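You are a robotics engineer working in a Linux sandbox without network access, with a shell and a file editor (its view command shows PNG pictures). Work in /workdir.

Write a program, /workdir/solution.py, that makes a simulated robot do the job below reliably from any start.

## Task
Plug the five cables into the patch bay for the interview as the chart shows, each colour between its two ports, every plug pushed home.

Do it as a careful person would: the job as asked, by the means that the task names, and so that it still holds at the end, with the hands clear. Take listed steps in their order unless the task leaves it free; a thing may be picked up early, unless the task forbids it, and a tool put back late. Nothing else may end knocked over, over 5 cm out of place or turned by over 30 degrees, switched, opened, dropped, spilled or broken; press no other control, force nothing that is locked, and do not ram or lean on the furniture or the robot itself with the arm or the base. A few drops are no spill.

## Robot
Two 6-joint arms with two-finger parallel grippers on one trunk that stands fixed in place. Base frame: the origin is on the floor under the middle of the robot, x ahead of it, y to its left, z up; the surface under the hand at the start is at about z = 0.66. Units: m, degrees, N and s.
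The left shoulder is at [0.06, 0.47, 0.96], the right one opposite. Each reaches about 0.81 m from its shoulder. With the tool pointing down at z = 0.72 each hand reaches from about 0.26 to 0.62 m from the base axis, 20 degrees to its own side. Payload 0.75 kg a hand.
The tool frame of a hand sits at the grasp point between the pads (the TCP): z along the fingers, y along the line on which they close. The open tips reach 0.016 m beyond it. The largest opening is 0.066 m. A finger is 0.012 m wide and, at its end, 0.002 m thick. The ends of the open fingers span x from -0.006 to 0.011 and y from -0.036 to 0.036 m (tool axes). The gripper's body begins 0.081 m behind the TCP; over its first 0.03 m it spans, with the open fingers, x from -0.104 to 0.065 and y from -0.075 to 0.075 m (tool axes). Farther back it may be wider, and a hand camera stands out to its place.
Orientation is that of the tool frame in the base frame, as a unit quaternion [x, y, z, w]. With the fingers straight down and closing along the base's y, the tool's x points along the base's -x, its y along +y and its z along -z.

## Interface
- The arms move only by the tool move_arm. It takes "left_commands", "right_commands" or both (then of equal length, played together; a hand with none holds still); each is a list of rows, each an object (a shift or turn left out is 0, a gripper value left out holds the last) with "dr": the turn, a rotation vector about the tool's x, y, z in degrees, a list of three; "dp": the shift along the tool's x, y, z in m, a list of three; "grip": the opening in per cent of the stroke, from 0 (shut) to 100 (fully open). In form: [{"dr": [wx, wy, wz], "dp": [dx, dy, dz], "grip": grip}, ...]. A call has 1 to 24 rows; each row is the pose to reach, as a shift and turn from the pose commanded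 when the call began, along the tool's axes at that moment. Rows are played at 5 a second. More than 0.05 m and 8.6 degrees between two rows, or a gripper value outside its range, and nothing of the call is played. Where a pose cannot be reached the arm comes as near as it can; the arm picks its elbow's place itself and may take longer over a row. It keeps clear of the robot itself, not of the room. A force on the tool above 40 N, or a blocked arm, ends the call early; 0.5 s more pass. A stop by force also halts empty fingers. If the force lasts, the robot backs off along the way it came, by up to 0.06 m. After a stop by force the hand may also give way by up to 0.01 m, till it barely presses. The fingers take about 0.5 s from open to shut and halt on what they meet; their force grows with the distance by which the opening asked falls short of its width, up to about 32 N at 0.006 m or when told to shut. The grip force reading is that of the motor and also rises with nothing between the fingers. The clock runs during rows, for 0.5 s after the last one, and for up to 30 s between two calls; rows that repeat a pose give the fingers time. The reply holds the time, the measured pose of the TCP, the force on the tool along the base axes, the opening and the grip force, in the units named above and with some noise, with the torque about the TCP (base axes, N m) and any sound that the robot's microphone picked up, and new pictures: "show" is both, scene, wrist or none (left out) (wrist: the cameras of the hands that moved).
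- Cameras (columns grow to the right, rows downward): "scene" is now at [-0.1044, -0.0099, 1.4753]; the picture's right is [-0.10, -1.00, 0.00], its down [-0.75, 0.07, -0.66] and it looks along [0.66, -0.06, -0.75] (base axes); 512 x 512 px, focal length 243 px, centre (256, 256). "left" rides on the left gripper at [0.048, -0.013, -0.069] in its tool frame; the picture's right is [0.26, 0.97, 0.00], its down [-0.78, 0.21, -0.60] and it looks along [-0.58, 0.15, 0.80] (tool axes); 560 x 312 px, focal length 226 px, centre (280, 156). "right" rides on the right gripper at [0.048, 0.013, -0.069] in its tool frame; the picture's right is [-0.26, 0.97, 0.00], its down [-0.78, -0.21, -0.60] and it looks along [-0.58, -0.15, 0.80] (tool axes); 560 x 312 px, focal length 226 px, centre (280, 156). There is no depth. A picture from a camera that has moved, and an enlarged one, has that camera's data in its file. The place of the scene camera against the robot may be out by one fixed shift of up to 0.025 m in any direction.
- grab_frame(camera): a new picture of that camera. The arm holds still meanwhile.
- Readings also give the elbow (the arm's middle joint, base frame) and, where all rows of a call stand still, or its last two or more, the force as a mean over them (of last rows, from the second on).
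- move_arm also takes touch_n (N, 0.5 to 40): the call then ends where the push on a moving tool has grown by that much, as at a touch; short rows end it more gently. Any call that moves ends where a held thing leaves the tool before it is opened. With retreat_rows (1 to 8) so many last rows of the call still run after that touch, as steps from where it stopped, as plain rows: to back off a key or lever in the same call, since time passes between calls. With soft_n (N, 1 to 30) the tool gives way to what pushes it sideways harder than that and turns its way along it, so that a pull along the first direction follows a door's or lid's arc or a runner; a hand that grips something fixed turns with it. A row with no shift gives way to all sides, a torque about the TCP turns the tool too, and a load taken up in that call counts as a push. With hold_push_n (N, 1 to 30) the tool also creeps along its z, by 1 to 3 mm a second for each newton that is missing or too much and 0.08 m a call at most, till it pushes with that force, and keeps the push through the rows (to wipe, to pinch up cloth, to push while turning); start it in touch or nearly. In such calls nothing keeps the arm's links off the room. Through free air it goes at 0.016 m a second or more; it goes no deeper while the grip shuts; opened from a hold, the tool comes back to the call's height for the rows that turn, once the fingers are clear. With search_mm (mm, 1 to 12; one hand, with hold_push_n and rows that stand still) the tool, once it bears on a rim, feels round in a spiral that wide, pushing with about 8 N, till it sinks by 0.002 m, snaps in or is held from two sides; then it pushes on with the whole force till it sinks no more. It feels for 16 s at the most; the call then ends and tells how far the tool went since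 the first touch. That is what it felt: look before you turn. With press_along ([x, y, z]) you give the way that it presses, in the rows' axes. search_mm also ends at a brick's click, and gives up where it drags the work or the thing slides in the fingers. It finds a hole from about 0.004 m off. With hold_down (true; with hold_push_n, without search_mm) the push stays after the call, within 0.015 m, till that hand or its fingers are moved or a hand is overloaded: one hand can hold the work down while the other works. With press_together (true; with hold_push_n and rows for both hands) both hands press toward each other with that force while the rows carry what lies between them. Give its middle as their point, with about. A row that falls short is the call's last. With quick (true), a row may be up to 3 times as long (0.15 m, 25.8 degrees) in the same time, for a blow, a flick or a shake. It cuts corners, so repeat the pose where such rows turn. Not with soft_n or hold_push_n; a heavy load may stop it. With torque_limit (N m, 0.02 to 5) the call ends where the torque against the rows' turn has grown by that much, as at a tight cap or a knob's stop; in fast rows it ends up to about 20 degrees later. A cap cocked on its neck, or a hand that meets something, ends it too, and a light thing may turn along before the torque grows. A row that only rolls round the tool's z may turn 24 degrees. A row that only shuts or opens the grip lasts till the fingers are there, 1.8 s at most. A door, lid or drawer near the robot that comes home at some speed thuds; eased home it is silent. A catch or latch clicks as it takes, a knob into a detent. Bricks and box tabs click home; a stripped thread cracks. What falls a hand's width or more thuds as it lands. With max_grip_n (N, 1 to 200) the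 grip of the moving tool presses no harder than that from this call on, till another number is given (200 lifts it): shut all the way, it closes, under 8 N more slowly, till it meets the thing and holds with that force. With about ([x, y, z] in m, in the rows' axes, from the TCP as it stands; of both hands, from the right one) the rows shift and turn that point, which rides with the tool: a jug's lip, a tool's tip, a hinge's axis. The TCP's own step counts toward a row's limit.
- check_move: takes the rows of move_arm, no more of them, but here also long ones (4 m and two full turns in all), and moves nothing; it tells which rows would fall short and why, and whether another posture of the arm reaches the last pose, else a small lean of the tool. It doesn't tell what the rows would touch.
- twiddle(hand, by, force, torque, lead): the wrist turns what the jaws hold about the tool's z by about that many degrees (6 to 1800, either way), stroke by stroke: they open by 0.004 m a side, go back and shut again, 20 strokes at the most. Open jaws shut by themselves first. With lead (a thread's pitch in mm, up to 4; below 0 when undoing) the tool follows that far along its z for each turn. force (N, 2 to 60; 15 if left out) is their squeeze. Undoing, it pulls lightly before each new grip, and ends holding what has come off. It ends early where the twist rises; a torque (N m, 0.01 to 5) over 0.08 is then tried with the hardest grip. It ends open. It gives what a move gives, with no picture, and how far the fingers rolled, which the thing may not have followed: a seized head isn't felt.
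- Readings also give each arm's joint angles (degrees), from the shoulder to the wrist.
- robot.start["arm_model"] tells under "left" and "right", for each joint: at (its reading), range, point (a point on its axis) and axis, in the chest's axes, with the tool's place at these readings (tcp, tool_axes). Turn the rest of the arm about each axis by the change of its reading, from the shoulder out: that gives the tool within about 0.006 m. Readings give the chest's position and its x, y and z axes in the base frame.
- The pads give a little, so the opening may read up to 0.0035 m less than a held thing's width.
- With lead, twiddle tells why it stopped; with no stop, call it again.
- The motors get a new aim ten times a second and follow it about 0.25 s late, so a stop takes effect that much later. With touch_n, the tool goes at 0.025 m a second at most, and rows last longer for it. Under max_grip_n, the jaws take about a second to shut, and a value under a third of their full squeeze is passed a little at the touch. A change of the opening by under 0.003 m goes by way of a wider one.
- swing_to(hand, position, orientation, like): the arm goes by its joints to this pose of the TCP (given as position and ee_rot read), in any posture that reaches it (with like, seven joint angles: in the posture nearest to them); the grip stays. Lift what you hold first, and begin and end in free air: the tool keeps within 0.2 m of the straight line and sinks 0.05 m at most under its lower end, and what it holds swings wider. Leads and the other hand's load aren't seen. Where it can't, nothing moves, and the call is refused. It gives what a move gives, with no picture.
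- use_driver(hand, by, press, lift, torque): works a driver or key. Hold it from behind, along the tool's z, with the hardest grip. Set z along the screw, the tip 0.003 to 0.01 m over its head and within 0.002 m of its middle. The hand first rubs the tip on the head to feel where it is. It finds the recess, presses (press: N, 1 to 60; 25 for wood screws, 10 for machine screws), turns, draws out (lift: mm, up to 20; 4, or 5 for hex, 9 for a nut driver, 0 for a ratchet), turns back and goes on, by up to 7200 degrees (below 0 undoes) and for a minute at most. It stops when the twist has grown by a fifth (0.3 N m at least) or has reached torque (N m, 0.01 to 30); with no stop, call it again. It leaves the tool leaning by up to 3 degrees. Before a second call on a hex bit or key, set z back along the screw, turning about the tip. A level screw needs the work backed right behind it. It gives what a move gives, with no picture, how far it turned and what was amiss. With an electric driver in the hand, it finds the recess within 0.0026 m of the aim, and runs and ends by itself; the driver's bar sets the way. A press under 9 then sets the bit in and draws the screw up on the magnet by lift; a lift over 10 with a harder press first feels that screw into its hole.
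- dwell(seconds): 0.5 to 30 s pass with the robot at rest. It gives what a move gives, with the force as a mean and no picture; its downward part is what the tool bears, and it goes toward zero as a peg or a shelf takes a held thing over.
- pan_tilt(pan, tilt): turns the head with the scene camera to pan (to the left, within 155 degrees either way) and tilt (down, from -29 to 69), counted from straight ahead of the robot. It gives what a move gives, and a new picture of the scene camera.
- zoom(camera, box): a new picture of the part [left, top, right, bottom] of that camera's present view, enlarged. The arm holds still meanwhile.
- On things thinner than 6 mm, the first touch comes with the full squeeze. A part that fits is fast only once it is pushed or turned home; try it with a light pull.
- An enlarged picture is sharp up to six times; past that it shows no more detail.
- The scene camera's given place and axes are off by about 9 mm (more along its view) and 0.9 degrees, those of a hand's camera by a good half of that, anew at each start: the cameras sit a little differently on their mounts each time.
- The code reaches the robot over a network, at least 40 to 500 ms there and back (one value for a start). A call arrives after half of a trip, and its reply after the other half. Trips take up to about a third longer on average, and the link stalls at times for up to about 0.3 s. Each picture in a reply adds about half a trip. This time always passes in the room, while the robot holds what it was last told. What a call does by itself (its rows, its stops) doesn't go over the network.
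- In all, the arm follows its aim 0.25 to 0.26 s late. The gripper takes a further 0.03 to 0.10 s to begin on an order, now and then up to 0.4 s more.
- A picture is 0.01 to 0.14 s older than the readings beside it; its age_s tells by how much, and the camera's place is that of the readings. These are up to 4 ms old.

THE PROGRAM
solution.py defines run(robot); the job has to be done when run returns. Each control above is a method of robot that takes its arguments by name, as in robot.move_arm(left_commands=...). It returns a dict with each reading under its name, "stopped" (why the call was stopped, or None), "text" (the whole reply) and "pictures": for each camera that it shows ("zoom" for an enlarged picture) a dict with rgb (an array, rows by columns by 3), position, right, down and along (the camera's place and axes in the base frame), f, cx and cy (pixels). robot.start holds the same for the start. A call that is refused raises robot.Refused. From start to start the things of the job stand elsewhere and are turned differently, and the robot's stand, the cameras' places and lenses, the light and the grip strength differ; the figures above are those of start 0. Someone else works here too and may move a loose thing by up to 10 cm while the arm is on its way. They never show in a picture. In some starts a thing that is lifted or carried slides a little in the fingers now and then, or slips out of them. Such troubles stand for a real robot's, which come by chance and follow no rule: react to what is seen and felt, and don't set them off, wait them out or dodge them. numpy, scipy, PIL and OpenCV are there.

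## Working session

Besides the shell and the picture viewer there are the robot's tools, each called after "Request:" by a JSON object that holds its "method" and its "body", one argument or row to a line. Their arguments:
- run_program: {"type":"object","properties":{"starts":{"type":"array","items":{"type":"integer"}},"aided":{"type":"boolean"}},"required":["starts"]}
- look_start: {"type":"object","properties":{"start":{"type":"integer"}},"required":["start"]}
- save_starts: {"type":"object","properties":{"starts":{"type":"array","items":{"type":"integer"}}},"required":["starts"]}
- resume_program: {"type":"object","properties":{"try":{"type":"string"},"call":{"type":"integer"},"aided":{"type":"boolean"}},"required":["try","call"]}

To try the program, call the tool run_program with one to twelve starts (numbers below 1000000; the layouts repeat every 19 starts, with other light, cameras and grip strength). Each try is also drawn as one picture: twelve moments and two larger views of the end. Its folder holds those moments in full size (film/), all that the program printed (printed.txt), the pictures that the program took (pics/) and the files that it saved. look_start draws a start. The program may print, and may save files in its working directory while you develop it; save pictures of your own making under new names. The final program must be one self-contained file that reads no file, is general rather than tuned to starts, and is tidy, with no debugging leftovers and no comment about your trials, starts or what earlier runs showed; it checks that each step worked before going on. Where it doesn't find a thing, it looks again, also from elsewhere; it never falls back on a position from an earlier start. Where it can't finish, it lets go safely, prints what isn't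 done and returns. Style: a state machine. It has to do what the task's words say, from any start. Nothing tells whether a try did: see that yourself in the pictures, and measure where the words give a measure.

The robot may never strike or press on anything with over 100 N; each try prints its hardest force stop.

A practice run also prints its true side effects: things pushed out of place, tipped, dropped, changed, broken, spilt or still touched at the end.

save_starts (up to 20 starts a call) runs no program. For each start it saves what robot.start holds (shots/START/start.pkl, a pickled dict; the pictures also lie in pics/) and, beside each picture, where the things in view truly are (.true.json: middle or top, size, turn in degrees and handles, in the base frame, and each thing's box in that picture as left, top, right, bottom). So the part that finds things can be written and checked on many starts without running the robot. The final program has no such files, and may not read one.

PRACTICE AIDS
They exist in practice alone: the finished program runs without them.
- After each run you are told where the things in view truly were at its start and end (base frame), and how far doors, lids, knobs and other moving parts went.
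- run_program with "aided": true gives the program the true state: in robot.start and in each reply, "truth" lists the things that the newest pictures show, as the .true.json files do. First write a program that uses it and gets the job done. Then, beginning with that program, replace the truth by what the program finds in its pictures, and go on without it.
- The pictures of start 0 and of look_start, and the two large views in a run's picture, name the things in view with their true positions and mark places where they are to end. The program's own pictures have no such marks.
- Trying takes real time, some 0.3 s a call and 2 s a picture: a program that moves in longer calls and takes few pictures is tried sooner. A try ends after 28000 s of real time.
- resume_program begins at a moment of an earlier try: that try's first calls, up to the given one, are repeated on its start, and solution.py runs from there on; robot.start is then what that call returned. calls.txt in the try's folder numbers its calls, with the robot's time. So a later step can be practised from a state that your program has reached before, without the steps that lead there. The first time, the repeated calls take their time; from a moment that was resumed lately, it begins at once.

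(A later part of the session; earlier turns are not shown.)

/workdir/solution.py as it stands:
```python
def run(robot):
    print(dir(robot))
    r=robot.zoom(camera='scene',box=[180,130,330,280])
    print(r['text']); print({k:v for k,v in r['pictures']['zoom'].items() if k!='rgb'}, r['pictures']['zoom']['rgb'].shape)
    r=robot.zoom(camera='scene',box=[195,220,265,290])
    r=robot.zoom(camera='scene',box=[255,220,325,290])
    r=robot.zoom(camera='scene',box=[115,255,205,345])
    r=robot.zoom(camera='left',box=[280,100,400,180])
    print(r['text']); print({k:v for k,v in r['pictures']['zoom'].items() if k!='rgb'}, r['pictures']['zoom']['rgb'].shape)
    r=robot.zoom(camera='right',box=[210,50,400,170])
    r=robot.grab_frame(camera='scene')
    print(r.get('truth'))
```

```bash
cd /workdir; ls -R runs/003_start0; head -c 2500 runs/003_start0/printed.txt; cat runs/003_start0/calls.txt
```

```text
runs/003_start0:
calls.txt
film
film.png
pics
printed.txt
solution.py

runs/003_start0/film:
00_0s.png
01_0s.png
02_0s.png
03_2s.png
04_2s.png
05_2s.png
06_2s.png
07_2s.png
08_2s.png
09_3s.png
10_3s.png
11_3s.png

runs/003_start0/pics:
000_left.json
000_left.png
000_right.json
000_right.png
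000_scene.json
000_scene.png
001_zoom.json
001_zoom.png
002_zoom.json
002_zoom.png
003_zoom.json
003_zoom.png
004_zoom.json
004_zoom.png
005_zoom.json
005_zoom.png
006_zoom.json
006_zoom.png
007_scene.json
007_scene.png
['Refused', '__class__', '__delattr__', '__dict__', '__dir__', '__doc__', '__eq__', '__firstlineno__', '__format__', '__ge__', '__getattr__', '__getattribute__', '__getstate__', '__gt__', '__hash__', '__init__', '__init_subclass__', '__le__', '__lt__', '__module__', '__ne__', '__new__', '__reduce__', '__reduce_ex__', '__repr__', '__setattr__', '__sizeof__', '__static_attributes__', '__str__', '__subclasshook__', '__weakref__', '_answer', '_n', 'start']
3.41 times; it has an f, cx and cy of its own
{'position': array([-0.1044, -0.0099,  1.4753]), 'right': array([-0.0963, -0.9954,  0.    ]), 'down': array([-0.7486,  0.0724, -0.659 ]), 'along': array([ 0.656 , -0.0634, -0.7521]), 'f': 829.2, 'cx': 259.4, 'cy': 430.1, 'age_s': 0.043} (512, 512, 3)
3.90 times; it has an f, cx and cy of its own
{'position': array([0.2903, 0.0883, 1.0993]), 'right': array([-0.2542,  0.9671,  0.0134]), 'down': array([0.7823, 0.1974, 0.5908]), 'along': array([ 0.5687,  0.1607, -0.8067]), 'f': 882.1, 'cx': 46.0, 'cy': 218.4, 'age_s': 0.037} (312, 560, 3)
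[{'name': 'red patch cable', 'centre': [0.359, 0.361, 0.667], 'corners': [[0.469, 0.395, 0.671], [0.265, 0.366, 0.666], [0.263, 0.33, 0.666], [0.474, 0.356, 0.671]], 'top_z': 0.671}, {'name': 'red jack plug', 'centre': [0.502, 0.4, 0.671], 'size': [0.014, 0.014, 0.07], 'yaw': -83.0, 'tilt': 90, 'foot_top_z': [0.664, 0.678]}, {'name': 'red jack plug', 'centre': [0.507, 0.36, 0.671], 'size': [0.014, 0.014, 0.07], 'yaw': -83.0, 'tilt': 90, 'foot_top_z': [0.664, 0.678]}, {'name': 'blue patch cable', 'centre': [0.369, 0.283, 0.667], 'corners': [[0.479, 0.318, 0.671], [0.269, 0.282, 0.666], [0.274, 0.254, 0.666], [0.484, 0.278, 0.671]], 'top_z': 0.671}, {'name': 'blue jack plug', 'centre': [0.512, 0.322, 0.671], 'size': [0.014, 0.014, 0.07], 'yaw': -83.0, 'tilt': 90, 'foot_top_z': [0.664, 0.678]}, {'name': 'blue jack plug', 'centre': [0.517, 0.283, 0.671], 'size': [0.014, 0.014, 0.07], 'yaw': -83.0, 'tilt': 90, 'foot_top_z': [0.664, 0.678]}, {'name': 'yellow patch cable', 'centre': [0.379, 0.206, 0.667], 'corners': [[0.489, 0.241, 0.671], [0.28, 0.21, 0.666], [0.282, 0.182, 0.666], [0.494, 0.201, 0.671]], 'top_z': 0.671}, {'name': 'yellow jack plug', 'centre': [0.522, 0.245, 0.671], 'size': [0.014, 0.014, 0.07], 'yaw': -83.0, 'tilt': 90, 'foot_top_z': [0.664, 0.678]}, {'name': 'yellow jack plug', 'centre': [0.527, 0.205, 0.671], 'size': [0.014, 0.014, 0.07], 'yaw': -83.0, 'tilt': 90, 'foot_top_z': [0.664, 0.678]}, {'name': 'green patch ca1 0.1 s zoom
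2 0.5 s zoom
3 0.9 s zoom
4 1.3 s zoom
5 1.7 s zoom
6 2.0 s zoom
7 2.4 s grab_frame
```

View /workdir/runs/003_start0/pics/001_zoom.png

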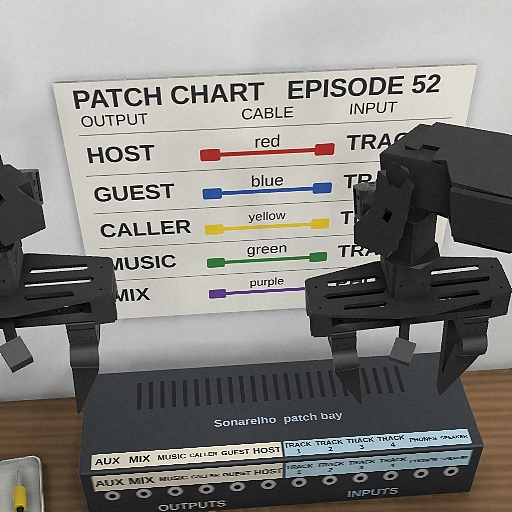

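```bash
cd /workdir; cat > mont.py <<'E'
import sys
from PIL import Image
def mont(files,cols,out='m.png',scale=1.0):
    ims=[Image.open(f).convert('RGB') if isinstance(f,str) else Image.fromarray(f) for f in files]
    if scale!=1: ims=[i.resize((int(i.width*scale),int(i.height*scale)),Image.LANCZOS) for i in ims]
    w=max(i.width for i in ims);h=max(i.height for i in ims)
    rows=(len(ims)+cols-1)//cols
    M=Image.new('RGB',(w*cols,h*rows))
    for k,i in enumerate(ims): M.paste(i,((k%cols)*w,(k//cols)*h))
    M.save(out)
if __name__=='__main__':
    mont(sys.argv[3:],int(sys.argv[1]),scale=float(sys.argv[2]))
E
python3 mont.py 3 1 runs/003_start0/pics/00[2-6]_zoom.png
```

```text
(no output)
```

View /workdir/m.png

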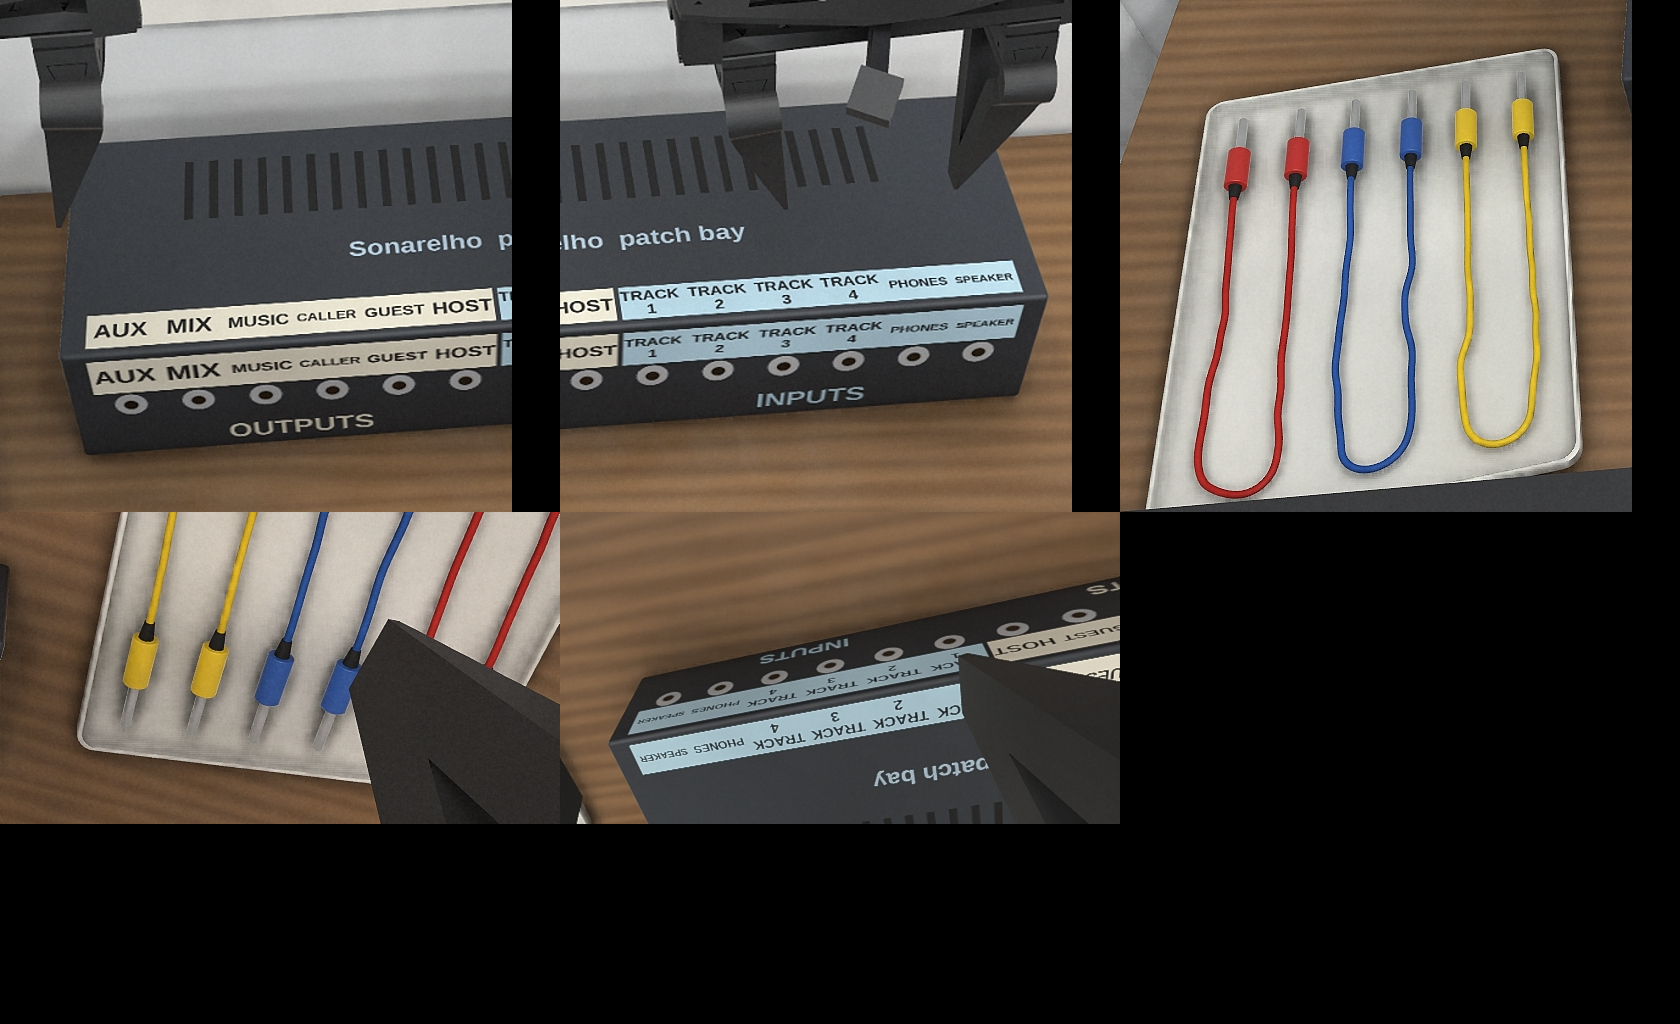

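View /workdir/runs/003_start0/film.png

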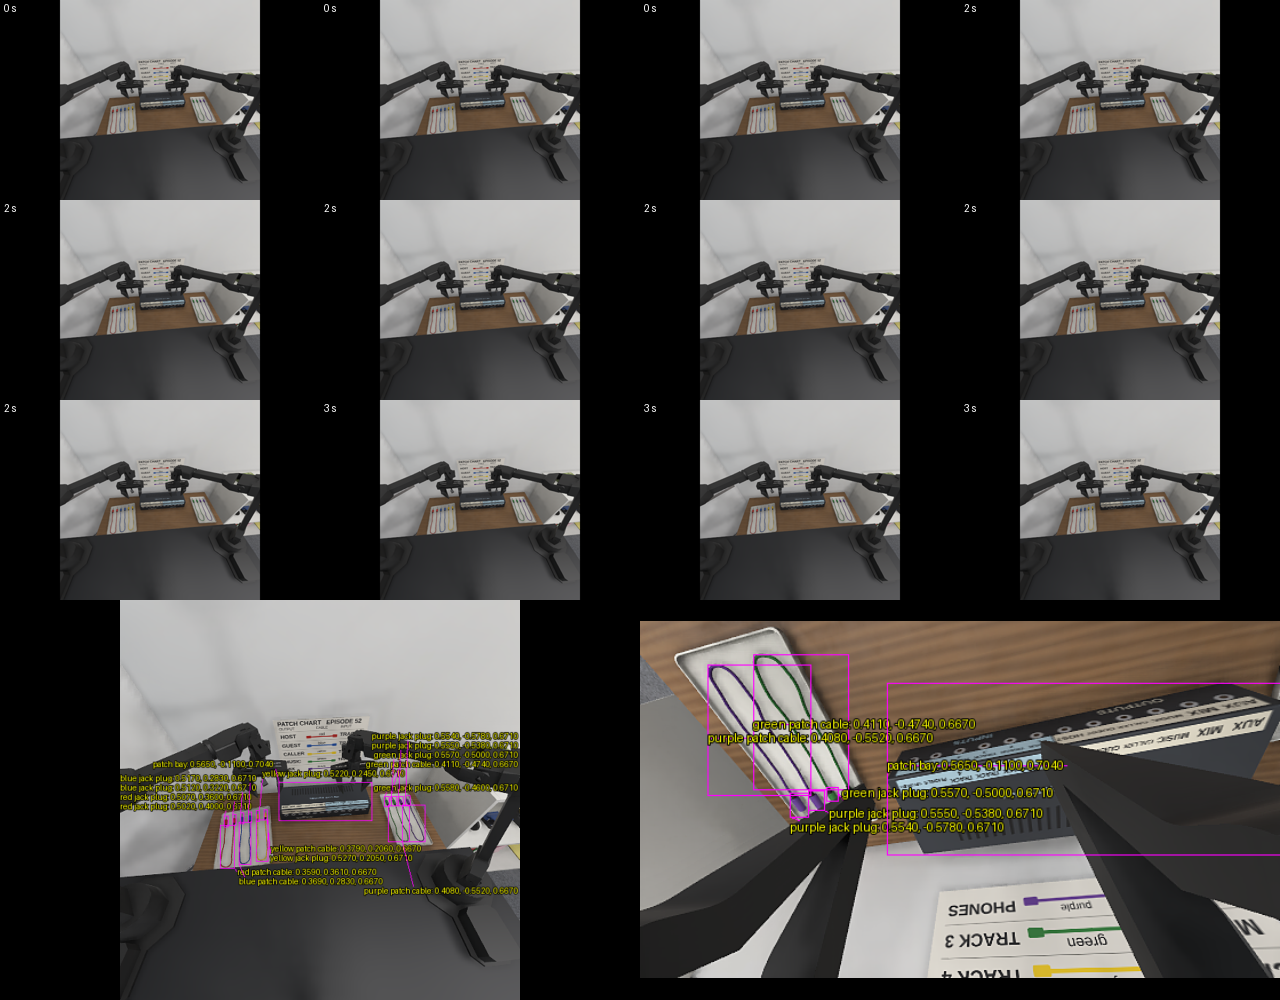

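```bash
cd /workdir; cat > lib0.py <<'E'
import numpy as np, pickle
from scipy.spatial.transform import Rotation as Rot
np.set_printoptions(precision=4,suppress=True,linewidth=200)
DOWN=np.array([[-1.,0,0],[0,1,0],[0,0,-1]])
def Rz(a): return Rot.from_euler('z',a,degrees=True).as_matrix()
def Ry(a): return Rot.from_euler('y',a,degrees=True).as_matrix()
def Rx(a): return Rot.from_euler('x',a,degrees=True).as_matrix()
class Arm:
    def __init__(s,robot,side):
        s.robot=robot; s.side=side; s.take(robot.start); s.cp=s.p.copy(); s.cR=s.R.copy()
    def take(s,r):
        s.r=r
        s.p=np.array(r[s.side+'_position']); s.R=Rot.from_quat(r[s.side+'_ee_rot']).as_matrix()
        s.f=np.array(r[s.side+'_ft_force']); s.w=r[s.side+'_grip_width']; s.q=np.array(r[s.side+'_joint angles'])
    def rel(s,dpw,dRw=np.eye(3),grip=None,step=0.03,hold=0,astep=6,**kw):
        dp=s.cR.T@np.asarray(dpw,float); dr=s.cR.T@Rot.from_matrix(dRw).as_rotvec(degrees=True)
        n=int(max(1,np.ceil(np.linalg.norm(dp)/step),np.ceil(np.linalg.norm(dr)/astep)))
        n=min(n,24-hold)
        rows=[dict(dp=(dp*k/n).tolist(),dr=(dr*k/n).tolist()) for k in list(range(1,n+1))+[n]*hold]
        if grip is not None:
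            for r in rows: r['grip']=grip
        r=s.robot.move_arm(**{s.side+'_commands':rows},**kw)
        s.cp=s.cp+dpw; s.cR=dRw@s.cR; s.take(r)
        return r
    def go(s,p,R,**kw):
        return s.rel(np.asarray(p)-s.p,R@s.R.T,**kw)
    def say(s,tag=''):
        print(tag,'t',s.r['t'],'p',s.p,'off',(s.p-s.cp)*1000,'aoff',Rot.from_matrix(s.R@s.cR.T).as_rotvec(degrees=True).round(2),'f',s.f,'w',s.w,s.r[s.side+'_gripper_force'],'q',s.q,s.r['stopped'])
def plugs(r,col): return [(t['centre'],t['yaw'],t['tilt']) for t in r.get('truth',[]) if t['name']==col+' jack plug']
E
cat lib0.py > solution.py; cat >> solution.py <<'E'
def run(robot):
    L=Arm(robot,'left')
    P=plugs(robot.start,'yellow'); print(P)
    c,yaw,_=min(P,key=lambda p:p[0][1]); c=np.array(c)
    R=Rz(yaw+90)@DOWN
    ax=Rz(yaw+90)@[1,0,0]
    g=c-0.008*ax
    r=L.go(g+[0,0,0.12],R,grip=50); L.say('above'); print(r['text'])
    for i in range(3):
        L.go(g+[0,0,0.12],R); L.say('fix')
    robot.grab_frame(camera='left')
    L.go(g+[0,0,0.05],R); L.say('low')
    for i in range(2):
        L.go(g+[0,0,0.05],R); L.say('fix')
    robot.grab_frame(camera='left')
    robot.zoom(camera='scene',box=[140,230,225,315])
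    for d in range(8):
        L.rel([0,0.001,0]); L.say('y+')
    for d in range(8):
        L.rel([0,-0.001,0]); L.say('y-')
    for d in range(8):
        L.rel([0,0,0.001]); L.say('z+')
    for d in range(8):
        L.rel([0,0,-0.001]); L.say('z-')
    for d in range(8):
        L.rel([0.001,0,0]); L.say('x+')
    for d in range(8):
        L.rel([-0.001,0,0]); L.say('x-')
    for d in range(3):
        L.take(robot.dwell(seconds=1)); L.say('dwell')
    r=L.rel([0,0,0],grip=21,show='wrist'); L.say('grip')
    r=L.rel([0,0,0],grip=0,show='wrist'); L.say('grip')
    print(r['text'])
E
```

```text
(no output)
```

Request:
{"method": "run_program", "body": {
  "starts": [0],
  "aided": true
}}

```text
start 0: the program ran to its end; ended at 64 s after 63 calls; force stops 0; side effects: none; picture: runs/004_start0/film.png
truly, at the start (base frame, m): red patch cable middle [0.359, 0.361, 0.667]; red jack plug middle [0.502, 0.4, 0.671], turned -83.0 degrees; red jack plug middle [0.507, 0.36, 0.671], turned -83.0 degrees; blue patch cable middle [0.369, 0.283, 0.667]; blue jack plug middle [0.512, 0.322, 0.671], turned -83.0 degrees; blue jack plug middle [0.517, 0.283, 0.671], turned -83.0 degrees; yellow patch cable middle [0.379, 0.206, 0.667]; yellow jack plug middle [0.522, 0.245, 0.671], turned -83.0 degrees; yellow jack plug middle [0.527, 0.205, 0.671], turned -83.0 degrees; green patch cable middle [0.411, -0.474, 0.667]; green jack plug middle [0.558, -0.46, 0.671], turned -92.0 degrees; green jack plug middle [0.557, -0.5, 0.671], turned -92.0 degrees; purple patch cable middle [0.408, -0.552, 0.667]; purple jack plug middle [0.555, -0.538, 0.671], turned -92.0 degrees; purple jack plug middle [0.554, -0.578, 0.671], turned -92.0 degrees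; patch bay middle [0.565, -0.11, 0.704], turned -90.0 degrees
truly, at the end (base frame, m): red patch cable middle [0.359, 0.361, 0.667]; red jack plug middle [0.502, 0.4, 0.671], turned -83.0 degrees; red jack plug middle [0.507, 0.36, 0.671], turned -83.0 degrees; blue patch cable middle [0.369, 0.283, 0.667]; blue jack plug middle [0.512, 0.322, 0.671], turned -83.0 degrees; blue jack plug middle [0.517, 0.283, 0.671], turned -83.0 degrees; yellow patch cable middle [0.379, 0.206, 0.667]; yellow jack plug middle [0.522, 0.245, 0.671], turned -83.0 degrees; yellow jack plug middle [0.527, 0.205, 0.671], turned -83.0 degrees; green patch cable middle [0.411, -0.474, 0.667]; green jack plug middle [0.558, -0.46, 0.671], turned -92.0 degrees; green jack plug middle [0.557, -0.5, 0.671], turned -92.0 degrees; purple patch cable middle [0.408, -0.552, 0.667]; purple jack plug middle [0.555, -0.538, 0.671], turned -92.0 degrees; purple jack plug middle [0.554, -0.578, 0.671], turned -92.0 degrees; wide cable tray middle [0.405, 0.288, 0.666], turned -83.0 degrees
] off [-0.4174 -3.6753 -0.4   ] aoff [-0.48  0.32 -0.14] f [ 1.6 -0.8  0.1] w 0.033 0.0 q [29.8 55.9  0.  66.5 -0.2 58.  36.7] None
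x- t 52.9 p [0.5231 0.2056 0.7178] off [ 0.3826 -3.5753 -0.6   ] aoff [-0.48  0.32 -0.14] f [ 2.4 -0.1  0.5] w 0.033 0.0 q [29.8 55.9  0.  66.5 -0.2 58.  36.7] None
x- t 53.9 p [0.5203 0.2071 0.7148] off [-1.4174 -2.0753 -3.6   ] aoff [-0.16  0.68 -0.14] f [ 3.4 -1.2 -0.8] w 0.033 0.2 q [29.8 55.9  0.  67.2 -0.2 57.7 36.7] None
x- t 54.8 p [0.5194 0.2078 0.7137] off [-1.3174 -1.3753 -4.7   ] aoff [-0.16  0.79 -0.14] f [ 2.4 -0.9 -1.6] w 0.033 0.1 q [29.8 55.9  0.  67.5 -0.2 57.5 36.8] None
x- t 55.8 p [0.5176 0.2086 0.7119] off [-2.1174 -0.5753 -6.5   ] aoff [-0.06  0.91 -0.02] f [ 3.9 -1.8 -0.9] w 0.033 0.0 q [29.8 55.9  0.  67.9 -0.2 57.3 36.8] None
dwell t 57.5 p [0.5175 0.2086 0.712 ] off [-2.2174 -0.5753 -6.4   ] aoff [-0.06  0.92 -0.14] f [ 3.3 -1.5 -2.4] w 0.033 0.2 q [29.8 55.9  0.  68.  -0.2 57.3 36.8] None
dwell t 59.3 p [0.5174 0.2086 0.7121] off [-2.3174 -0.5753 -6.3   ] aoff [-0.06  0.92 -0.14] f [ 3.5 -1.5 -1.1] w 0.033 0.1 q [29.8 55.8  0.  68.  -0.2 57.3 36.8] None
dwell t 61.0 p [0.5173 0.2085 0.7123] off [-2.4174 -0.6753 -6.1   ] aoff [-0.06  0.92 -0.14] f [ 2.5 -2.2 -1.6] w 0.033 0.1 q [29.8 55.8  0.  68.1 -0.2 57.3 36.8] None
grip t 62.2 p [0.5172 0.2082 0.7127] off [-2.5174 -0.9753 -5.7   ] aoff [-0.17  0.91 -0.02] f [ 1.2 -0.6 -0.9] w 0.014 0.1 q [29.8 55.8  0.  68.1  0.  57.3 36.8] None
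grip t 63.5 p [0.5167 0.2087 0.7129] off [-3.0174 -0.4753 -5.5   ] aoff [-0.07  1.14  0.09] f [-1.   0.7 -0.8] w 0.0 25.1 q [29.8 55.8  0.  68.1 -0.1 57.5 36.9] None
t: 63.5
left_position: [0.5167, 0.2087, 0.7129]
left_ee_rot: [-0.062, 0.998, 0.007, -0.009]
left_ft_force: [-1.0, 0.7, -0.8]
left_mean force: [-0.65, 0.17, -0.6]
left_torque: [-0.09, -0.04, 0.0]
left_grip_width: 0.0
left_gripper_force: 25.1
left_joint angles: [29.8, 55.8, 0.0, 68.1, -0.1, 57.5, 36.9]
left_elbow: [0.304, 0.33, 1.079]
right_position: [0.3722, -0.1866, 0.9781]
right_ee_rot: [-0.002, 1.0, -0.005, -0.007]
right_ft_force: [-0.3, 0.8, 0.1]
right_mean force: [-0.08, -0.1, -0.09]
right_torque: [0.02, 0.01, 0.0]
right_grip_width: 0.0661
right_gripper_force: 0.0
right_joint angles: [42.2, 14.1, 0.0, 87.1, 0.1, 79.8, 41.9]
right_elbow: [0.1569, -0.382, 1.236]
left joints allow a turn about the tool's z of: [210.0, -130.0]
chest position: [0.0002, 0.0001, 0.9599]
chest axes: [[1.0, 0.0, 0.0], [0.0, 1.0, 0.0], [0.0, 0.0, 1.0]]
head pan, tilt: [-5.5, 48.8]
```

```bash
cd /workdir; grep -v '^left\|^right\|^chest\|^head' runs/004_start0/printed.txt | cut -c1-190; ls runs/004_start0/pics; python3 mont.py 3 1 $(ls runs/004_start0/pics/*.png | tail -n +4)
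```

```text
[([0.522, 0.245, 0.671], -83.0, 90), ([0.527, 0.205, 0.671], -83.0, 90)]
above t 3.0 p [0.5171 0.2026 0.7924] off [-1.9596 -1.425   1.4   ] aoff [-0.38  0.55 -0.  ] f [-3.9  1.9  0.8] w 0.033 0.0 q [30.1 46.9  0.  68.6  0.7 64.8 36.7] None
t: 3.0
fix t 4.0 p [0.5195 0.2036 0.7913] off [-1.5193 -1.8501  1.7   ] aoff [-0.39  0.66  0.11] f [-3.4  2.9  0.8] w 0.033 0.1 q [30.1 47.3  0.  68.2  0.1 64.7 37.1] None
fix t 5.0 p [0.521  0.2028 0.7902] off [ 0.4211 -3.0751  0.9   ] aoff [-0.59  0.19  0.21] f [ 2.  -0.6  0. ] w 0.033 0.1 q [30.1 47.3  0.  68.3  0.  64.  37.2] None
fix t 5.9 p [0.5189 0.2046 0.7891] off [ 0.2615 -2.5002 -1.    ] aoff [-0.36  0.21  0.21] f [ 0.6  0.7 -0.6] w 0.033 0.0 q [30.1 47.3  0.  68.6 -0.2 64.4 37.1] None
low t 7.6 p [0.5179 0.2029 0.7251] off [-0.8982 -3.6252  3.1   ] aoff [-0.48  0.43  0.09] f [-2.6  0.5  0.5] w 0.033 0.0 q [30.2 54.2  0.  68.5  0.2 57.4 36.9] None
fix t 8.6 p [0.5193 0.2025 0.7205] off [-0.6578 -5.1503  2.6   ] aoff [-0.81  0.07 -0.03] f [-2.5  1.2  2.2] w 0.033 0.0 q [30.2 54.7  0.  68.5  0.1 56.4 36.9] None
fix t 9.5 p [0.5182 0.2035 0.7194] off [-1.5174 -5.6753  1.    ] aoff [-0.7   0.19 -0.26] f [-4.2  2.5  0.5] w 0.033 0.1 q [30.2 54.9  0.  68.4  0.  56.9 36.9] None
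y+ t 11.2 p [0.5182 0.2045 0.7192] off [-1.5174 -5.6753  0.8   ] aoff [-0.59  0.2  -0.26] f [ 2.2 -0.4 -0.8] w 0.033 0.1 q [30.1 54.9  0.  68.4  0.  56.9 36.9] None
y+ t 12.1 p [0.5177 0.2058 0.7178] off [-2.0174 -5.3753 -0.6   ] aoff [-0.59  0.31 -0.26] f [ 2.3 -1.3  0.3] w 0.033 0.1 q [30.  54.9  0.  68.7  0.  56.7 36.8] None
y+ t 13.1 p [0.5181 0.2073 0.7174] off [-1.6174 -4.8753 -1.    ] aoff [-0.59  0.31 -0.14] f [ 1.9 -1.3  0. ] w 0.033 0.0 q [29.8 54.9  0.  68.8  0.  56.7 36.7] None
y+ t 14.0 p [0.5168 0.2082 0.7162] off [-2.9174 -4.9753 -2.2   ] aoff [-0.61  0.54 -0.25] f [ 1.9 -1.  -0.8] w 0.033 0.0 q [29.8 54.9  0.  69.1  0.  56.5 36.6] None
y+ t 15.0 p [0.5163 0.2107 0.7145] off [-3.4174 -3.4753 -3.9   ] aoff [-0.49  0.54 -0.14] f [ 3.1 -1.  -0.7] w 0.033 0.0 q [29.6 54.9  0.  69.5  0.  56.3 36.5] None
y+ t 15.9 p [0.5163 0.2108 0.7145] off [-3.4174 -4.3753 -3.9   ] aoff [-0.49  0.54 -0.14] f [ 3.1 -1.5 -1. ] w 0.033 0.1 q [29.6 54.9  0.  69.6  0.  56.2 36.5] None
y+ t 16.9 p [0.516  0.212  0.7139] off [-3.7174 -4.1753 -4.5   ] aoff [-0.38  0.67 -0.14] f [ 2.9 -2.3 -1.1] w 0.033 0.1 q [29.5 54.9  0.  69.7  0.  56.2 36.4] None
y+ t 17.8 p [0.5154 0.2139 0.7126] off [-4.3174 -3.2753 -5.8   ] aoff [-0.28  0.79 -0.14] f [ 3.7 -3.1 -1.9] w 0.033 0.1 q [29.4 54.9  0.  70.   0.  56.1 36.3] None
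y- t 18.8 p [0.5154 0.214  0.7126] off [-4.3174 -2.1753 -5.8   ] aoff [-0.28  0.79 -0.14] f [ 2.6 -1.2 -0.4] w 0.033 0.1 q [29.4 54.8  0.  70.   0.  56.  36.2] None
y- t 19.7 p [0.5154 0.2139 0.7127] off [-4.3174 -1.2753 -5.7   ] aoff [-0.28  0.79 -0.14] f [ 0.4 -0.8 -0.9] w 0.033 0.1 q [29.4 54.8  0.  70.   0.  56.  36.2] None
y- t 20.6 p [0.516  0.2136 0.7137] off [-3.7174 -0.5753 -4.7   ] aoff [-0.28  0.79 -0.14] f [-2.1  2.1  0.2] w 0.033 0.0 q [29.4 54.8  0.  69.9 -0.1 56.2 36.2] None
y- t 21.6 p [0.5165 0.2123 0.7147] off [-3.2174 -0.8753 -3.7   ] aoff [-0.28  0.79 -0.02] f [-2.4  1.5  0. ] w 0.033 0.0 q [29.5 54.8  0.  69.6 -0.1 56.4 36.5] None
y- t 22.5 p [0.5177 0.2106 0.7168] off [-2.0174 -1.5753 -1.6   ] aoff [-0.38  0.55 -0.02] f [-3.6  1.9  0.3] w 0.033 0.0 q [29.6 54.8  0.  69.2 -0.1 56.6 36.6] None
y- t 23.6 p [0.5174 0.2099 0.7166] off [-2.3174 -1.2753 -1.8   ] aoff [-0.38  0.55 -0.02] f [-2.5  2.1  0.6] w 0.033 0.1 q [29.7 54.8  0.  69.1 -0.1 56.6 36.7] None
y- t 24.5 p [0.5187 0.2084 0.7181] off [-1.0174 -1.7753 -0.3   ] aoff [-0.48  0.31 -0.03] f [-4.1  2.9  1.6] w 0.033 0.0 q [29.8 54.8  0.  68.8 -0.1 56.8 36.8] None
y- t 25.5 p [0.5188 0.207  0.7191] off [-0.9174 -2.1753  0.7   ] aoff [-0.59  0.31 -0.03] f [-4.3  2.7  0.6] w 0.033 0.2 q [29.9 54.9  0.  68.5 -0.1 57.  36.9] None
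z+ t 26.4 p [0.5191 0.207  0.7196] off [-0.6174 -2.1753  0.2   ] aoff [-0.48  0.31 -0.03] f [-3.7  2.4  1.6] w 0.033 0.1 q [29.9 54.9  0.  68.4 -0.1 57.2 36.9] None
z+ t 27.4 p [0.5193 0.2068 0.7201] off [-0.4174 -2.3753 -0.3   ] aoff [-0.48  0.31 -0.03] f [-3.7  3.   0.8] w 0.033 0.0 q [29.9 54.9  0.  68.2 -0.1 57.3 36.9] None
z+ t 28.3 p [0.5193 0.2066 0.7201] off [-0.4174 -2.5753 -1.3   ] aoff [-0.48  0.31 -0.03] f [-1.4  1.8  0.3] w 0.033 0.0 q [29.9 54.9  0.  68.2 -0.1 57.3 36.9] None
z+ t 29.3 p [0.5192 0.2066 0.7201] off [-0.5174 -2.5753 -2.3   ] aoff [-0.48  0.31 -0.03] f [ 1.3 -0.8 -0.5] w 0.033 0.1 q [29.9 54.9  0.  68.2 -0.2 57.3 36.9] None
z+ t 30.2 p [0.519  0.2067 0.7201] off [-0.7174 -2.4753 -3.3   ] aoff [-0.48  0.43 -0.03] f [ 0.7  0.2 -0.4] w 0.033 0.0 q [29.9 54.9  0.  68.2 -0.2 57.4 36.9] None
z+ t 31.2 p [0.5186 0.2068 0.7201] off [-1.1174 -2.3753 -4.3   ] aoff [-0.38  0.55 -0.02] f [ 1.4  0.2 -0.8] w 0.033 0.0 q [29.9 54.9  0.  68.2 -0.2 57.5 36.9] None
z+ t 32.1 p [0.5184 0.2066 0.7203] off [-1.3174 -2.5753 -5.1   ] aoff [-0.38  0.55 -0.02] f [ 0.8 -0.3 -0.6] w 0.033 0.1 q [29.9 54.9  0.  68.2 -0.2 57.5 36.9] None
z+ t 33.1 p [0.5177 0.207  0.7199] off [-2.0174 -2.1753 -6.5   ] aoff [-0.27  0.67 -0.02] f [ 3.7 -1.3 -2.9] w 0.033 0.2 q [29.9 54.9  0.  68.3 -0.2 57.5 36.9] None
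z- t 34.0 p [0.5176 0.2071 0.7199] off [-2.1174 -2.0753 -5.5   ] aoff [-0.27  0.67 -0.02] f [ 1.7 -1.2 -1.5] w 0.033 0.1 q [29.9 54.9  0.  68.4 -0.2 57.6 36.9] None
z- t 34.9 p [0.5176 0.2071 0.7199] off [-2.1174 -2.0753 -4.5   ] aoff [-0.27  0.67 -0.02] f [ 0.4 -0.9  0.1] w 0.033 0.1 q [29.9 54.8  0.  68.4 -0.2 57.6 36.9] None
z- t 35.9 p [0.5175 0.2071 0.72  ] off [-2.2174 -2.0753 -3.4   ] aoff [-0.27  0.67 -0.02] f [ 0.9 -1.2 -0.4] w 0.033 0.1 q [29.9 54.8  0.  68.4 -0.2 57.6 36.9] None
z- t 36.8 p [0.5175 0.207  0.72  ] off [-2.2174 -2.1753 -2.4   ] aoff [-0.27  0.67 -0.02] f [ 0.5 -0.7 -0.3] w 0.033 0.1 q [29.9 54.8  0.  68.4 -0.2 57.6 36.9] None
z- t 37.8 p [0.5176 0.2069 0.72  ] off [-2.1174 -2.2753 -1.4   ] aoff [-0.27  0.67 -0.14] f [0.  0.3 0.5] w 0.033 0.2 q [30.  54.8  0.  68.4 -0.2 57.5 36.9] None
z- t 38.7 p [0.5178 0.2068 0.72  ] off [-1.9174 -2.3753 -0.4   ] aoff [-0.38  0.55 -0.14] f [-1.   0.8  0.6] w 0.033 0.1 q [30.  54.8  0.  68.4 -0.2 57.4 36.9] None
z- t 39.7 p [0.5182 0.2065 0.7199] off [-1.5174 -2.6753  0.5   ] aoff [-0.48  0.43 -0.14] f [-0.1  0.7  0.1] w 0.033 0.1 q [30.  54.8  0.  68.4 -0.2 57.3 36.9] None
z- t 40.6 p [0.5182 0.2065 0.7198] off [-1.5174 -2.6753  1.4   ] aoff [-0.48  0.43 -0.14] f [-1.2  0.4  1.2] w 0.033 0.1 q [30.  54.9  0.  68.4 -0.2 57.3 36.9] None
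x+ t 41.6 p [0.5184 0.2063 0.7197] off [-2.3174 -2.8753  1.3   ] aoff [-0.48  0.43 -0.14] f [-2.6  0.8  0.3] w 0.033 0.1 q [30.  54.9  0.  68.4 -0.2 57.3 36.9] None
x+ t 42.5 p [0.52   0.2054 0.7204] off [-1.7174 -3.7753  2.    ] aoff [-0.47  0.2  -0.14] f [-3.5  2.1  1.8] w 0.033 0.1 q [30.  55.   0.  68.  -0.2 57.3 36.9] None
x+ t 43.5 p [0.5203 0.2053 0.7203] off [-2.4174 -3.8753  1.9   ] aoff [-0.47  0.2  -0.14] f [-2.4  2.8  1.6] w 0.033 0.2 q [30.  55.1  0.  67.9 -0.2 57.3 36.9] None
x+ t 44.4 p [0.5211 0.2051 0.7201] off [-2.6174 -4.0753  1.7   ] aoff [-0.47  0.2  -0.14] f [-4.6  3.1  0.7] w 0.033 0.1 q [30.  55.3  0.  67.5 -0.2 57.6 36.9] None
x+ t 45.4 p [0.5229 0.2041 0.7201] off [-1.8174 -5.0753  1.7   ] aoff [-0.47  0.2  -0.14] f [-4.4  3.2  1.2] w 0.033 0.1 q [29.9 55.6  0.  66.8 -0.2 57.9 36.9] None
x+ t 46.3 p [0.5232 0.2042 0.7201] off [-2.5174 -4.9753  1.7   ] aoff [-0.46  0.09 -0.14] f [-4.   1.9  1.3] w 0.033 0.1 q [29.9 55.6  0.  66.7 -0.2 57.9 36.9] None
x+ t 47.3 p [0.524  0.2049 0.72  ] off [-2.7174 -4.2753  1.6   ] aoff [-0.46  0.09 -0.14] f [-4.5  2.9  1.3] w 0.033 0.1 q [29.8 55.7  0.  66.5 -0.2 58.  36.8] None
x+ t 48.2 p [0.5247 0.2044 0.7198] off [-3.0174 -4.7753  1.4   ] aoff [-0.46  0.09 -0.14] f [-4.4  2.   0.6] w 0.033 0.1 q [29.8 55.9  0.  66.2 -0.2 58.2 36.8] None
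x- t 49.2 p [0.5249 0.2044 0.7198] off [-1.8174 -4.7753  1.4   ] aoff [-0.46  0.09 -0.14] f [-4.   2.1  1.1] w 0.033 0.0 q [29.8 55.9  0.  66.1 -0.2 58.2 36.8] None
x- t 50.1 p [0.5249 0.2044 0.7197] off [-0.8174 -4.7753  1.3   ] aoff [-0.46  0.09 -0.14] f [-1.   0.5 -0.5] w 0.033 0.2 q [29.8 55.9  0.  66.1 -0.2 58.2 36.7] None
x- t 51.1 p [0.5247 0.2046 0.7195] off [-0.0174 -4.5753  1.1   ] aoff [-0.47  0.2  -0.14] f [ 2.2 -0.4  0.5] w 0.033 0.1 q [29.8 55.9  0.  66.2 -0.2 58.2 36.7] None
x- t 52.0 p [0.5233 0.2055 0.718 ] off [-0.4174 -3.6753 -0.4   ] aoff [-0.48  0.32 -0.14] f [ 1.6 -0.8  0.1] w 0.033 0.0 q [29.8 55.9  0.  66.5 -0.2 58.  36.7] None
x- t 52.9 p [0.5231 0.2056 0.7178] off [ 0.3826 -3.5753 -0.6   ] aoff [-0.48  0.32 -0.14] f [ 2.4 -0.1  0.5] w 0.033 0.0 q [29.8 55.9  0.  66.5 -0.2 58.  36.7] None
x- t 53.9 p [0.5203 0.2071 0.7148] off [-1.4174 -2.0753 -3.6   ] aoff [-0.16  0.68 -0.14] f [ 3.4 -1.2 -0.8] w 0.033 0.2 q [29.8 55.9  0.  67.2 -0.2 57.7 36.7] None
x- t 54.8 p [0.5194 0.2078 0.7137] off [-1.3174 -1.3753 -4.7   ] aoff [-0.16  0.79 -0.14] f [ 2.4 -0.9 -1.6] w 0.033 0.1 q [29.8 55.9  0.  67.5 -0.2 57.5 36.8] None
x- t 55.8 p [0.5176 0.2086 0.7119] off [-2.1174 -0.5753 -6.5   ] aoff [-0.06  0.91 -0.02] f [ 3.9 -1.8 -0.9] w 0.033 0.0 q [29.8 55.9  0.  67.9 -0.2 57.3 36.8] None
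dwell t 57.5 p [0.5175 0.2086 0.712 ] off [-2.2174 -0.5753 -6.4   ] aoff [-0.06  0.92 -0.14] f [ 3.3 -1.5 -2.4] w 0.033 0.2 q [29.8 55.9  0.  68.  -0.2 57.3 36.8] None
dwell t 59.3 p [0.5174 0.2086 0.7121] off [-2.3174 -0.5753 -6.3   ] aoff [-0.06  0.92 -0.14] f [ 3.5 -1.5 -1.1] w 0.033 0.1 q [29.8 55.8  0.  68.  -0.2 57.3 36.8] None
dwell t 61.0 p [0.5173 0.2085 0.7123] off [-2.4174 -0.6753 -6.1   ] aoff [-0.06  0.92 -0.14] f [ 2.5 -2.2 -1.6] w 0.033 0.1 q [29.8 55.8  0.  68.1 -0.2 57.3 36.8] None
grip t 62.2 p [0.5172 0.2082 0.7127] off [-2.5174 -0.9753 -5.7   ] aoff [-0.17  0.91 -0.02] f [ 1.2 -0.6 -0.9] w 0.014 0.1 q [29.8 55.8  0.  68.1  0.  57.3 36.8] None
grip t 63.5 p [0.5167 0.2087 0.7129] off [-3.0174 -0.4753 -5.5   ] aoff [-0.07  1.14  0.09] f [-1.   0.7 -0.8] w 0.0 25.1 q [29.8 55.8  0.  68.1 -0.1 57.5 36.9] None
t: 63.5
000_left.json
000_left.png
000_right.json
000_right.png
000_scene.json
000_scene.png
006_left.json
006_left.png
010_left.json
010_left.png
011_zoom.json
011_zoom.png
072_left.json
072_left.png
073_left.json
073_left.png
```

View /workdir/m.png

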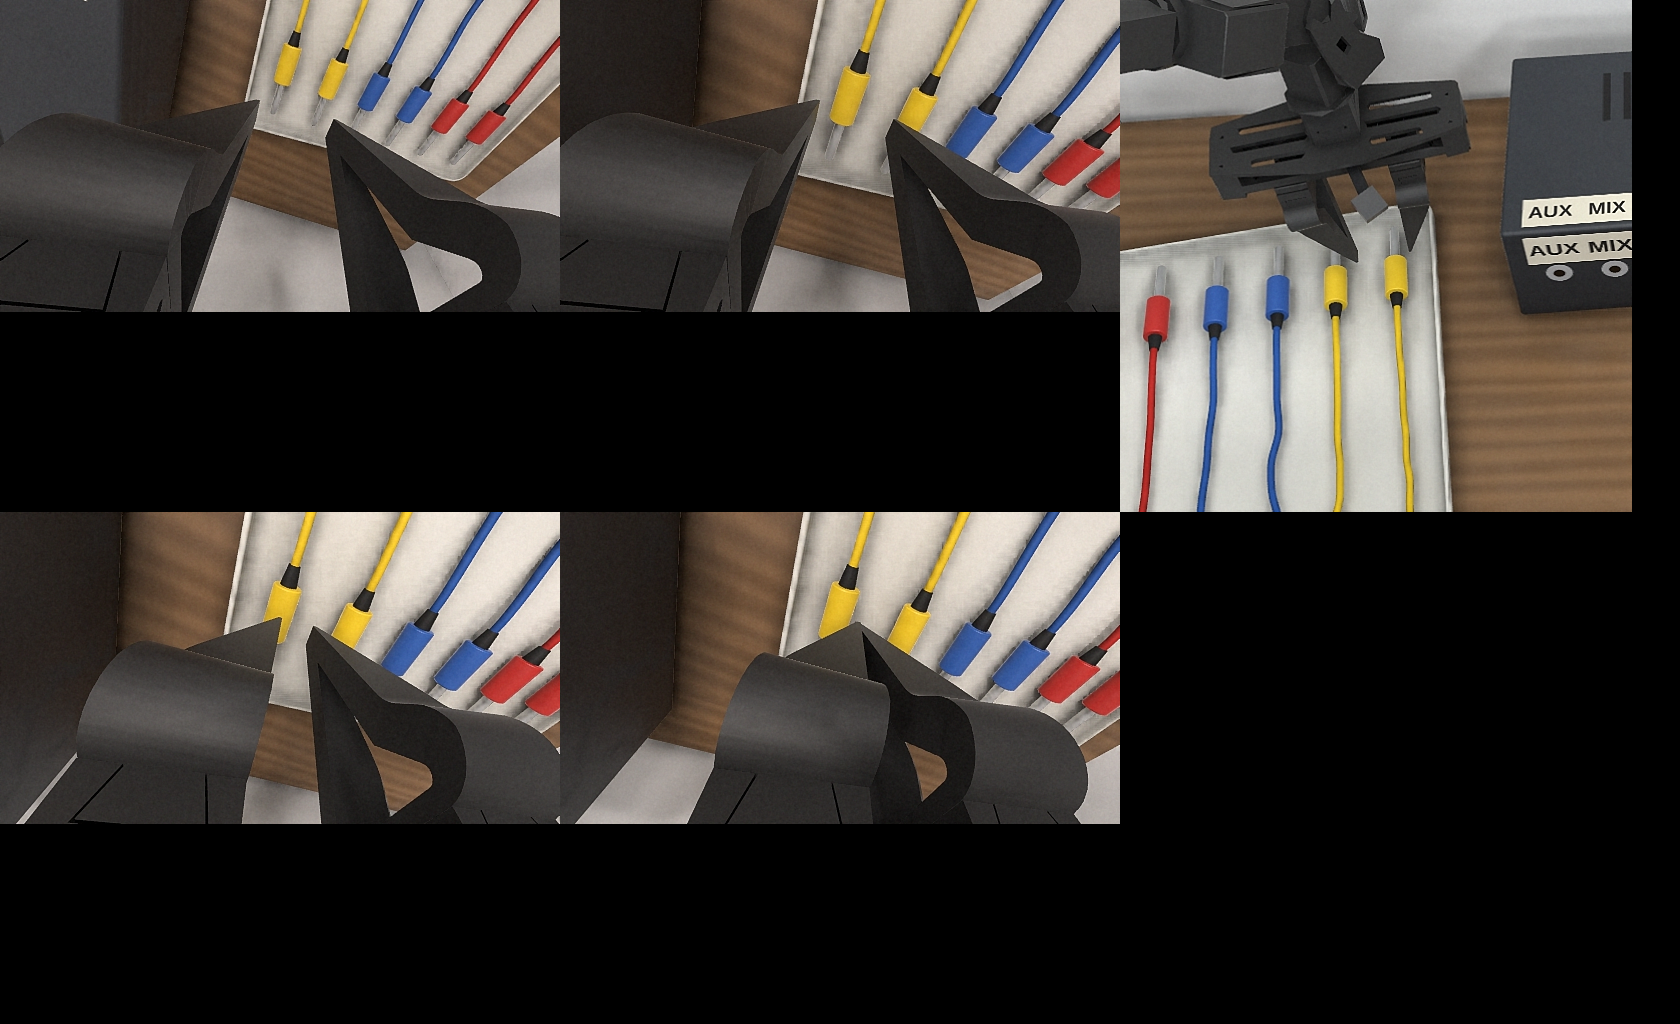

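```bash
cd /workdir; cat runs/003_start0/pics/00[234]_zoom.json; echo; cat > geo.py <<'E'
import json,numpy as np,cv2
from scipy.optimize import least_squares
from scipy.spatial.transform import Rotation as Rot
np.set_printoptions(precision=4,suppress=True,linewidth=200)
def load(f):
    d=json.load(open(f+'.json')); d['rgb']=cv2.imread(f+'.png')[:,:,::-1].copy(); return d
a=load('runs/003_start0/pics/002_zoom'); b=load('runs/003_start0/pics/003_zoom')
def n(d,u,v): return np.array([(u-d['cx'])/d['f'],(v-d['cy'])/d['f'],1])
pts=[(n(a,60,355),(0.485,0.12,0.748)),(n(a,85,454),(0.485,0.12,0.66)),(n(b,1047-560,293),(0.485,-0.34,0.748)),(n(b,1019-560,395),(0.485,-0.34,0.66))]
R0=np.array([a['right'],a['down'],a['along']]).T; p0=np.array(a['position'])
def res(x):
    R=Rot.from_rotvec(x[:3]).as_matrix()@R0; p=p0+x[3:]
    o=[]
    for d,P in pts:
        c=R.T@(np.array(P)-p); o+=list((c[:2]/c[2]-d[:2])*1700)
    return np.r_[o,x[:3]/0.015,x[3:]/0.015]
s=least_squares(res,np.zeros(6)); print(s.x,s.fun)
R=Rot.from_rotvec(s.x[:3]).as_matrix()@R0; p=p0+s.x[3:]
def front(d,x=0.485):
    r=R@d; return p+r*(x-p[0])/r[0]
def top(d,z=0.748):
    r=R@d; return p+r*(z-p[2])/r[2]
for u,v in [(131,404),(198,399),(265,394.5),(332,390),(399,385),(465,380)]: print(front(n(a,u,v))-[0.485,-0.11,0.66])
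for u,v in [(586,380),(652,375.5),(718,370.5),(783,366),(848,361),(913,356.5),(978,352)]: print(front(n(b,u-560,v))-[0.485,-0.11,0.66])
# rectified
for nm,d in (('a',a),('b',b)):
    ys,zs=np.meshgrid(np.arange(0.24,-0.24,-0.0003),np.arange(0.09,-0.005,-0.0003))
    P=np.stack([np.full_like(ys,0.485),ys-0.11,zs+0.66],-1); c=(P-p)@R
    F=cv2.remap(d['rgb'],(c[...,0]/c[...,2]*d['f']+d['cx']).astype('f'),(c[...,1]/c[...,2]*d['f']+d['cy']).astype('f'),cv2.INTER_CUBIC)
    ys,xs=np.meshgrid(np.arange(0.24,-0.24,-0.0003),np.arange(0.09,0,-0.0003))
    P=np.stack([xs+0.485,ys-0.11,np.full_like(ys,0.748)],-1); c=(P-p)@R
    T=cv2.remap(d['rgb'],(c[...,0]/c[...,2]*d['f']+d['cx']).astype('f'),(c[...,1]/c[...,2]*d['f']+d['cy']).astype('f'),cv2.INTER_CUBIC)
    im=np.vstack([T,F]); M=im if nm=='a' else np.maximum(M,im)
cv2.imwrite('m.png',M[:,:,::-1])
E
python3 geo.py
```

```text
{"position": [-0.1044, -0.0099, 1.4753], "right": [-0.0963, -0.9954, 0.0], "down": [-0.7486, 0.0724, -0.659], "along": [0.656, -0.0634, -0.7521], "f": 1776.8, "cx": 446.2, "cy": 263.3, "age_s": 0.035}{"position": [-0.1044, -0.0099, 1.4753], "right": [-0.0963, -0.9954, 0.0], "down": [-0.7486, 0.0724, -0.659], "along": [0.656, -0.0634, -0.7521], "f": 1776.8, "cx": 7.3, "cy": 263.3, "age_s": 0.04}{"position": [-0.1044, -0.0099, 1.4753], "right": [-0.0962, -0.9954, 0.0], "down": [-0.7486, 0.0724, -0.659], "along": [0.656, -0.0634, -0.7521], "f": 1382.0, "cx": 802.1, "cy": 5.7, "age_s": 0.045}
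[ 0.001  -0.0113  0.0064 -0.0073 -0.0194 -0.0083] [-0.3986 -0.1477  0.4999  0.2898  1.2475  0.5111 -1.3553 -0.656   0.0644 -0.7562  0.4268 -0.4836 -1.2944 -0.5566]
[0.     0.1993 0.0424]
[0.     0.1632 0.0425]
[0.     0.1271 0.0422]
[0.     0.0908 0.0419]
[0.     0.0542 0.042 ]
[0.     0.0181 0.0422]
[0.     0.0182 0.0422]
[ 0.     -0.0181  0.042 ]
[ 0.     -0.0545  0.0422]
[ 0.     -0.0906  0.042 ]
[ 0.     -0.1268  0.0422]
[ 0.     -0.1631  0.0421]
[ 0.     -0.1997  0.0419]
```

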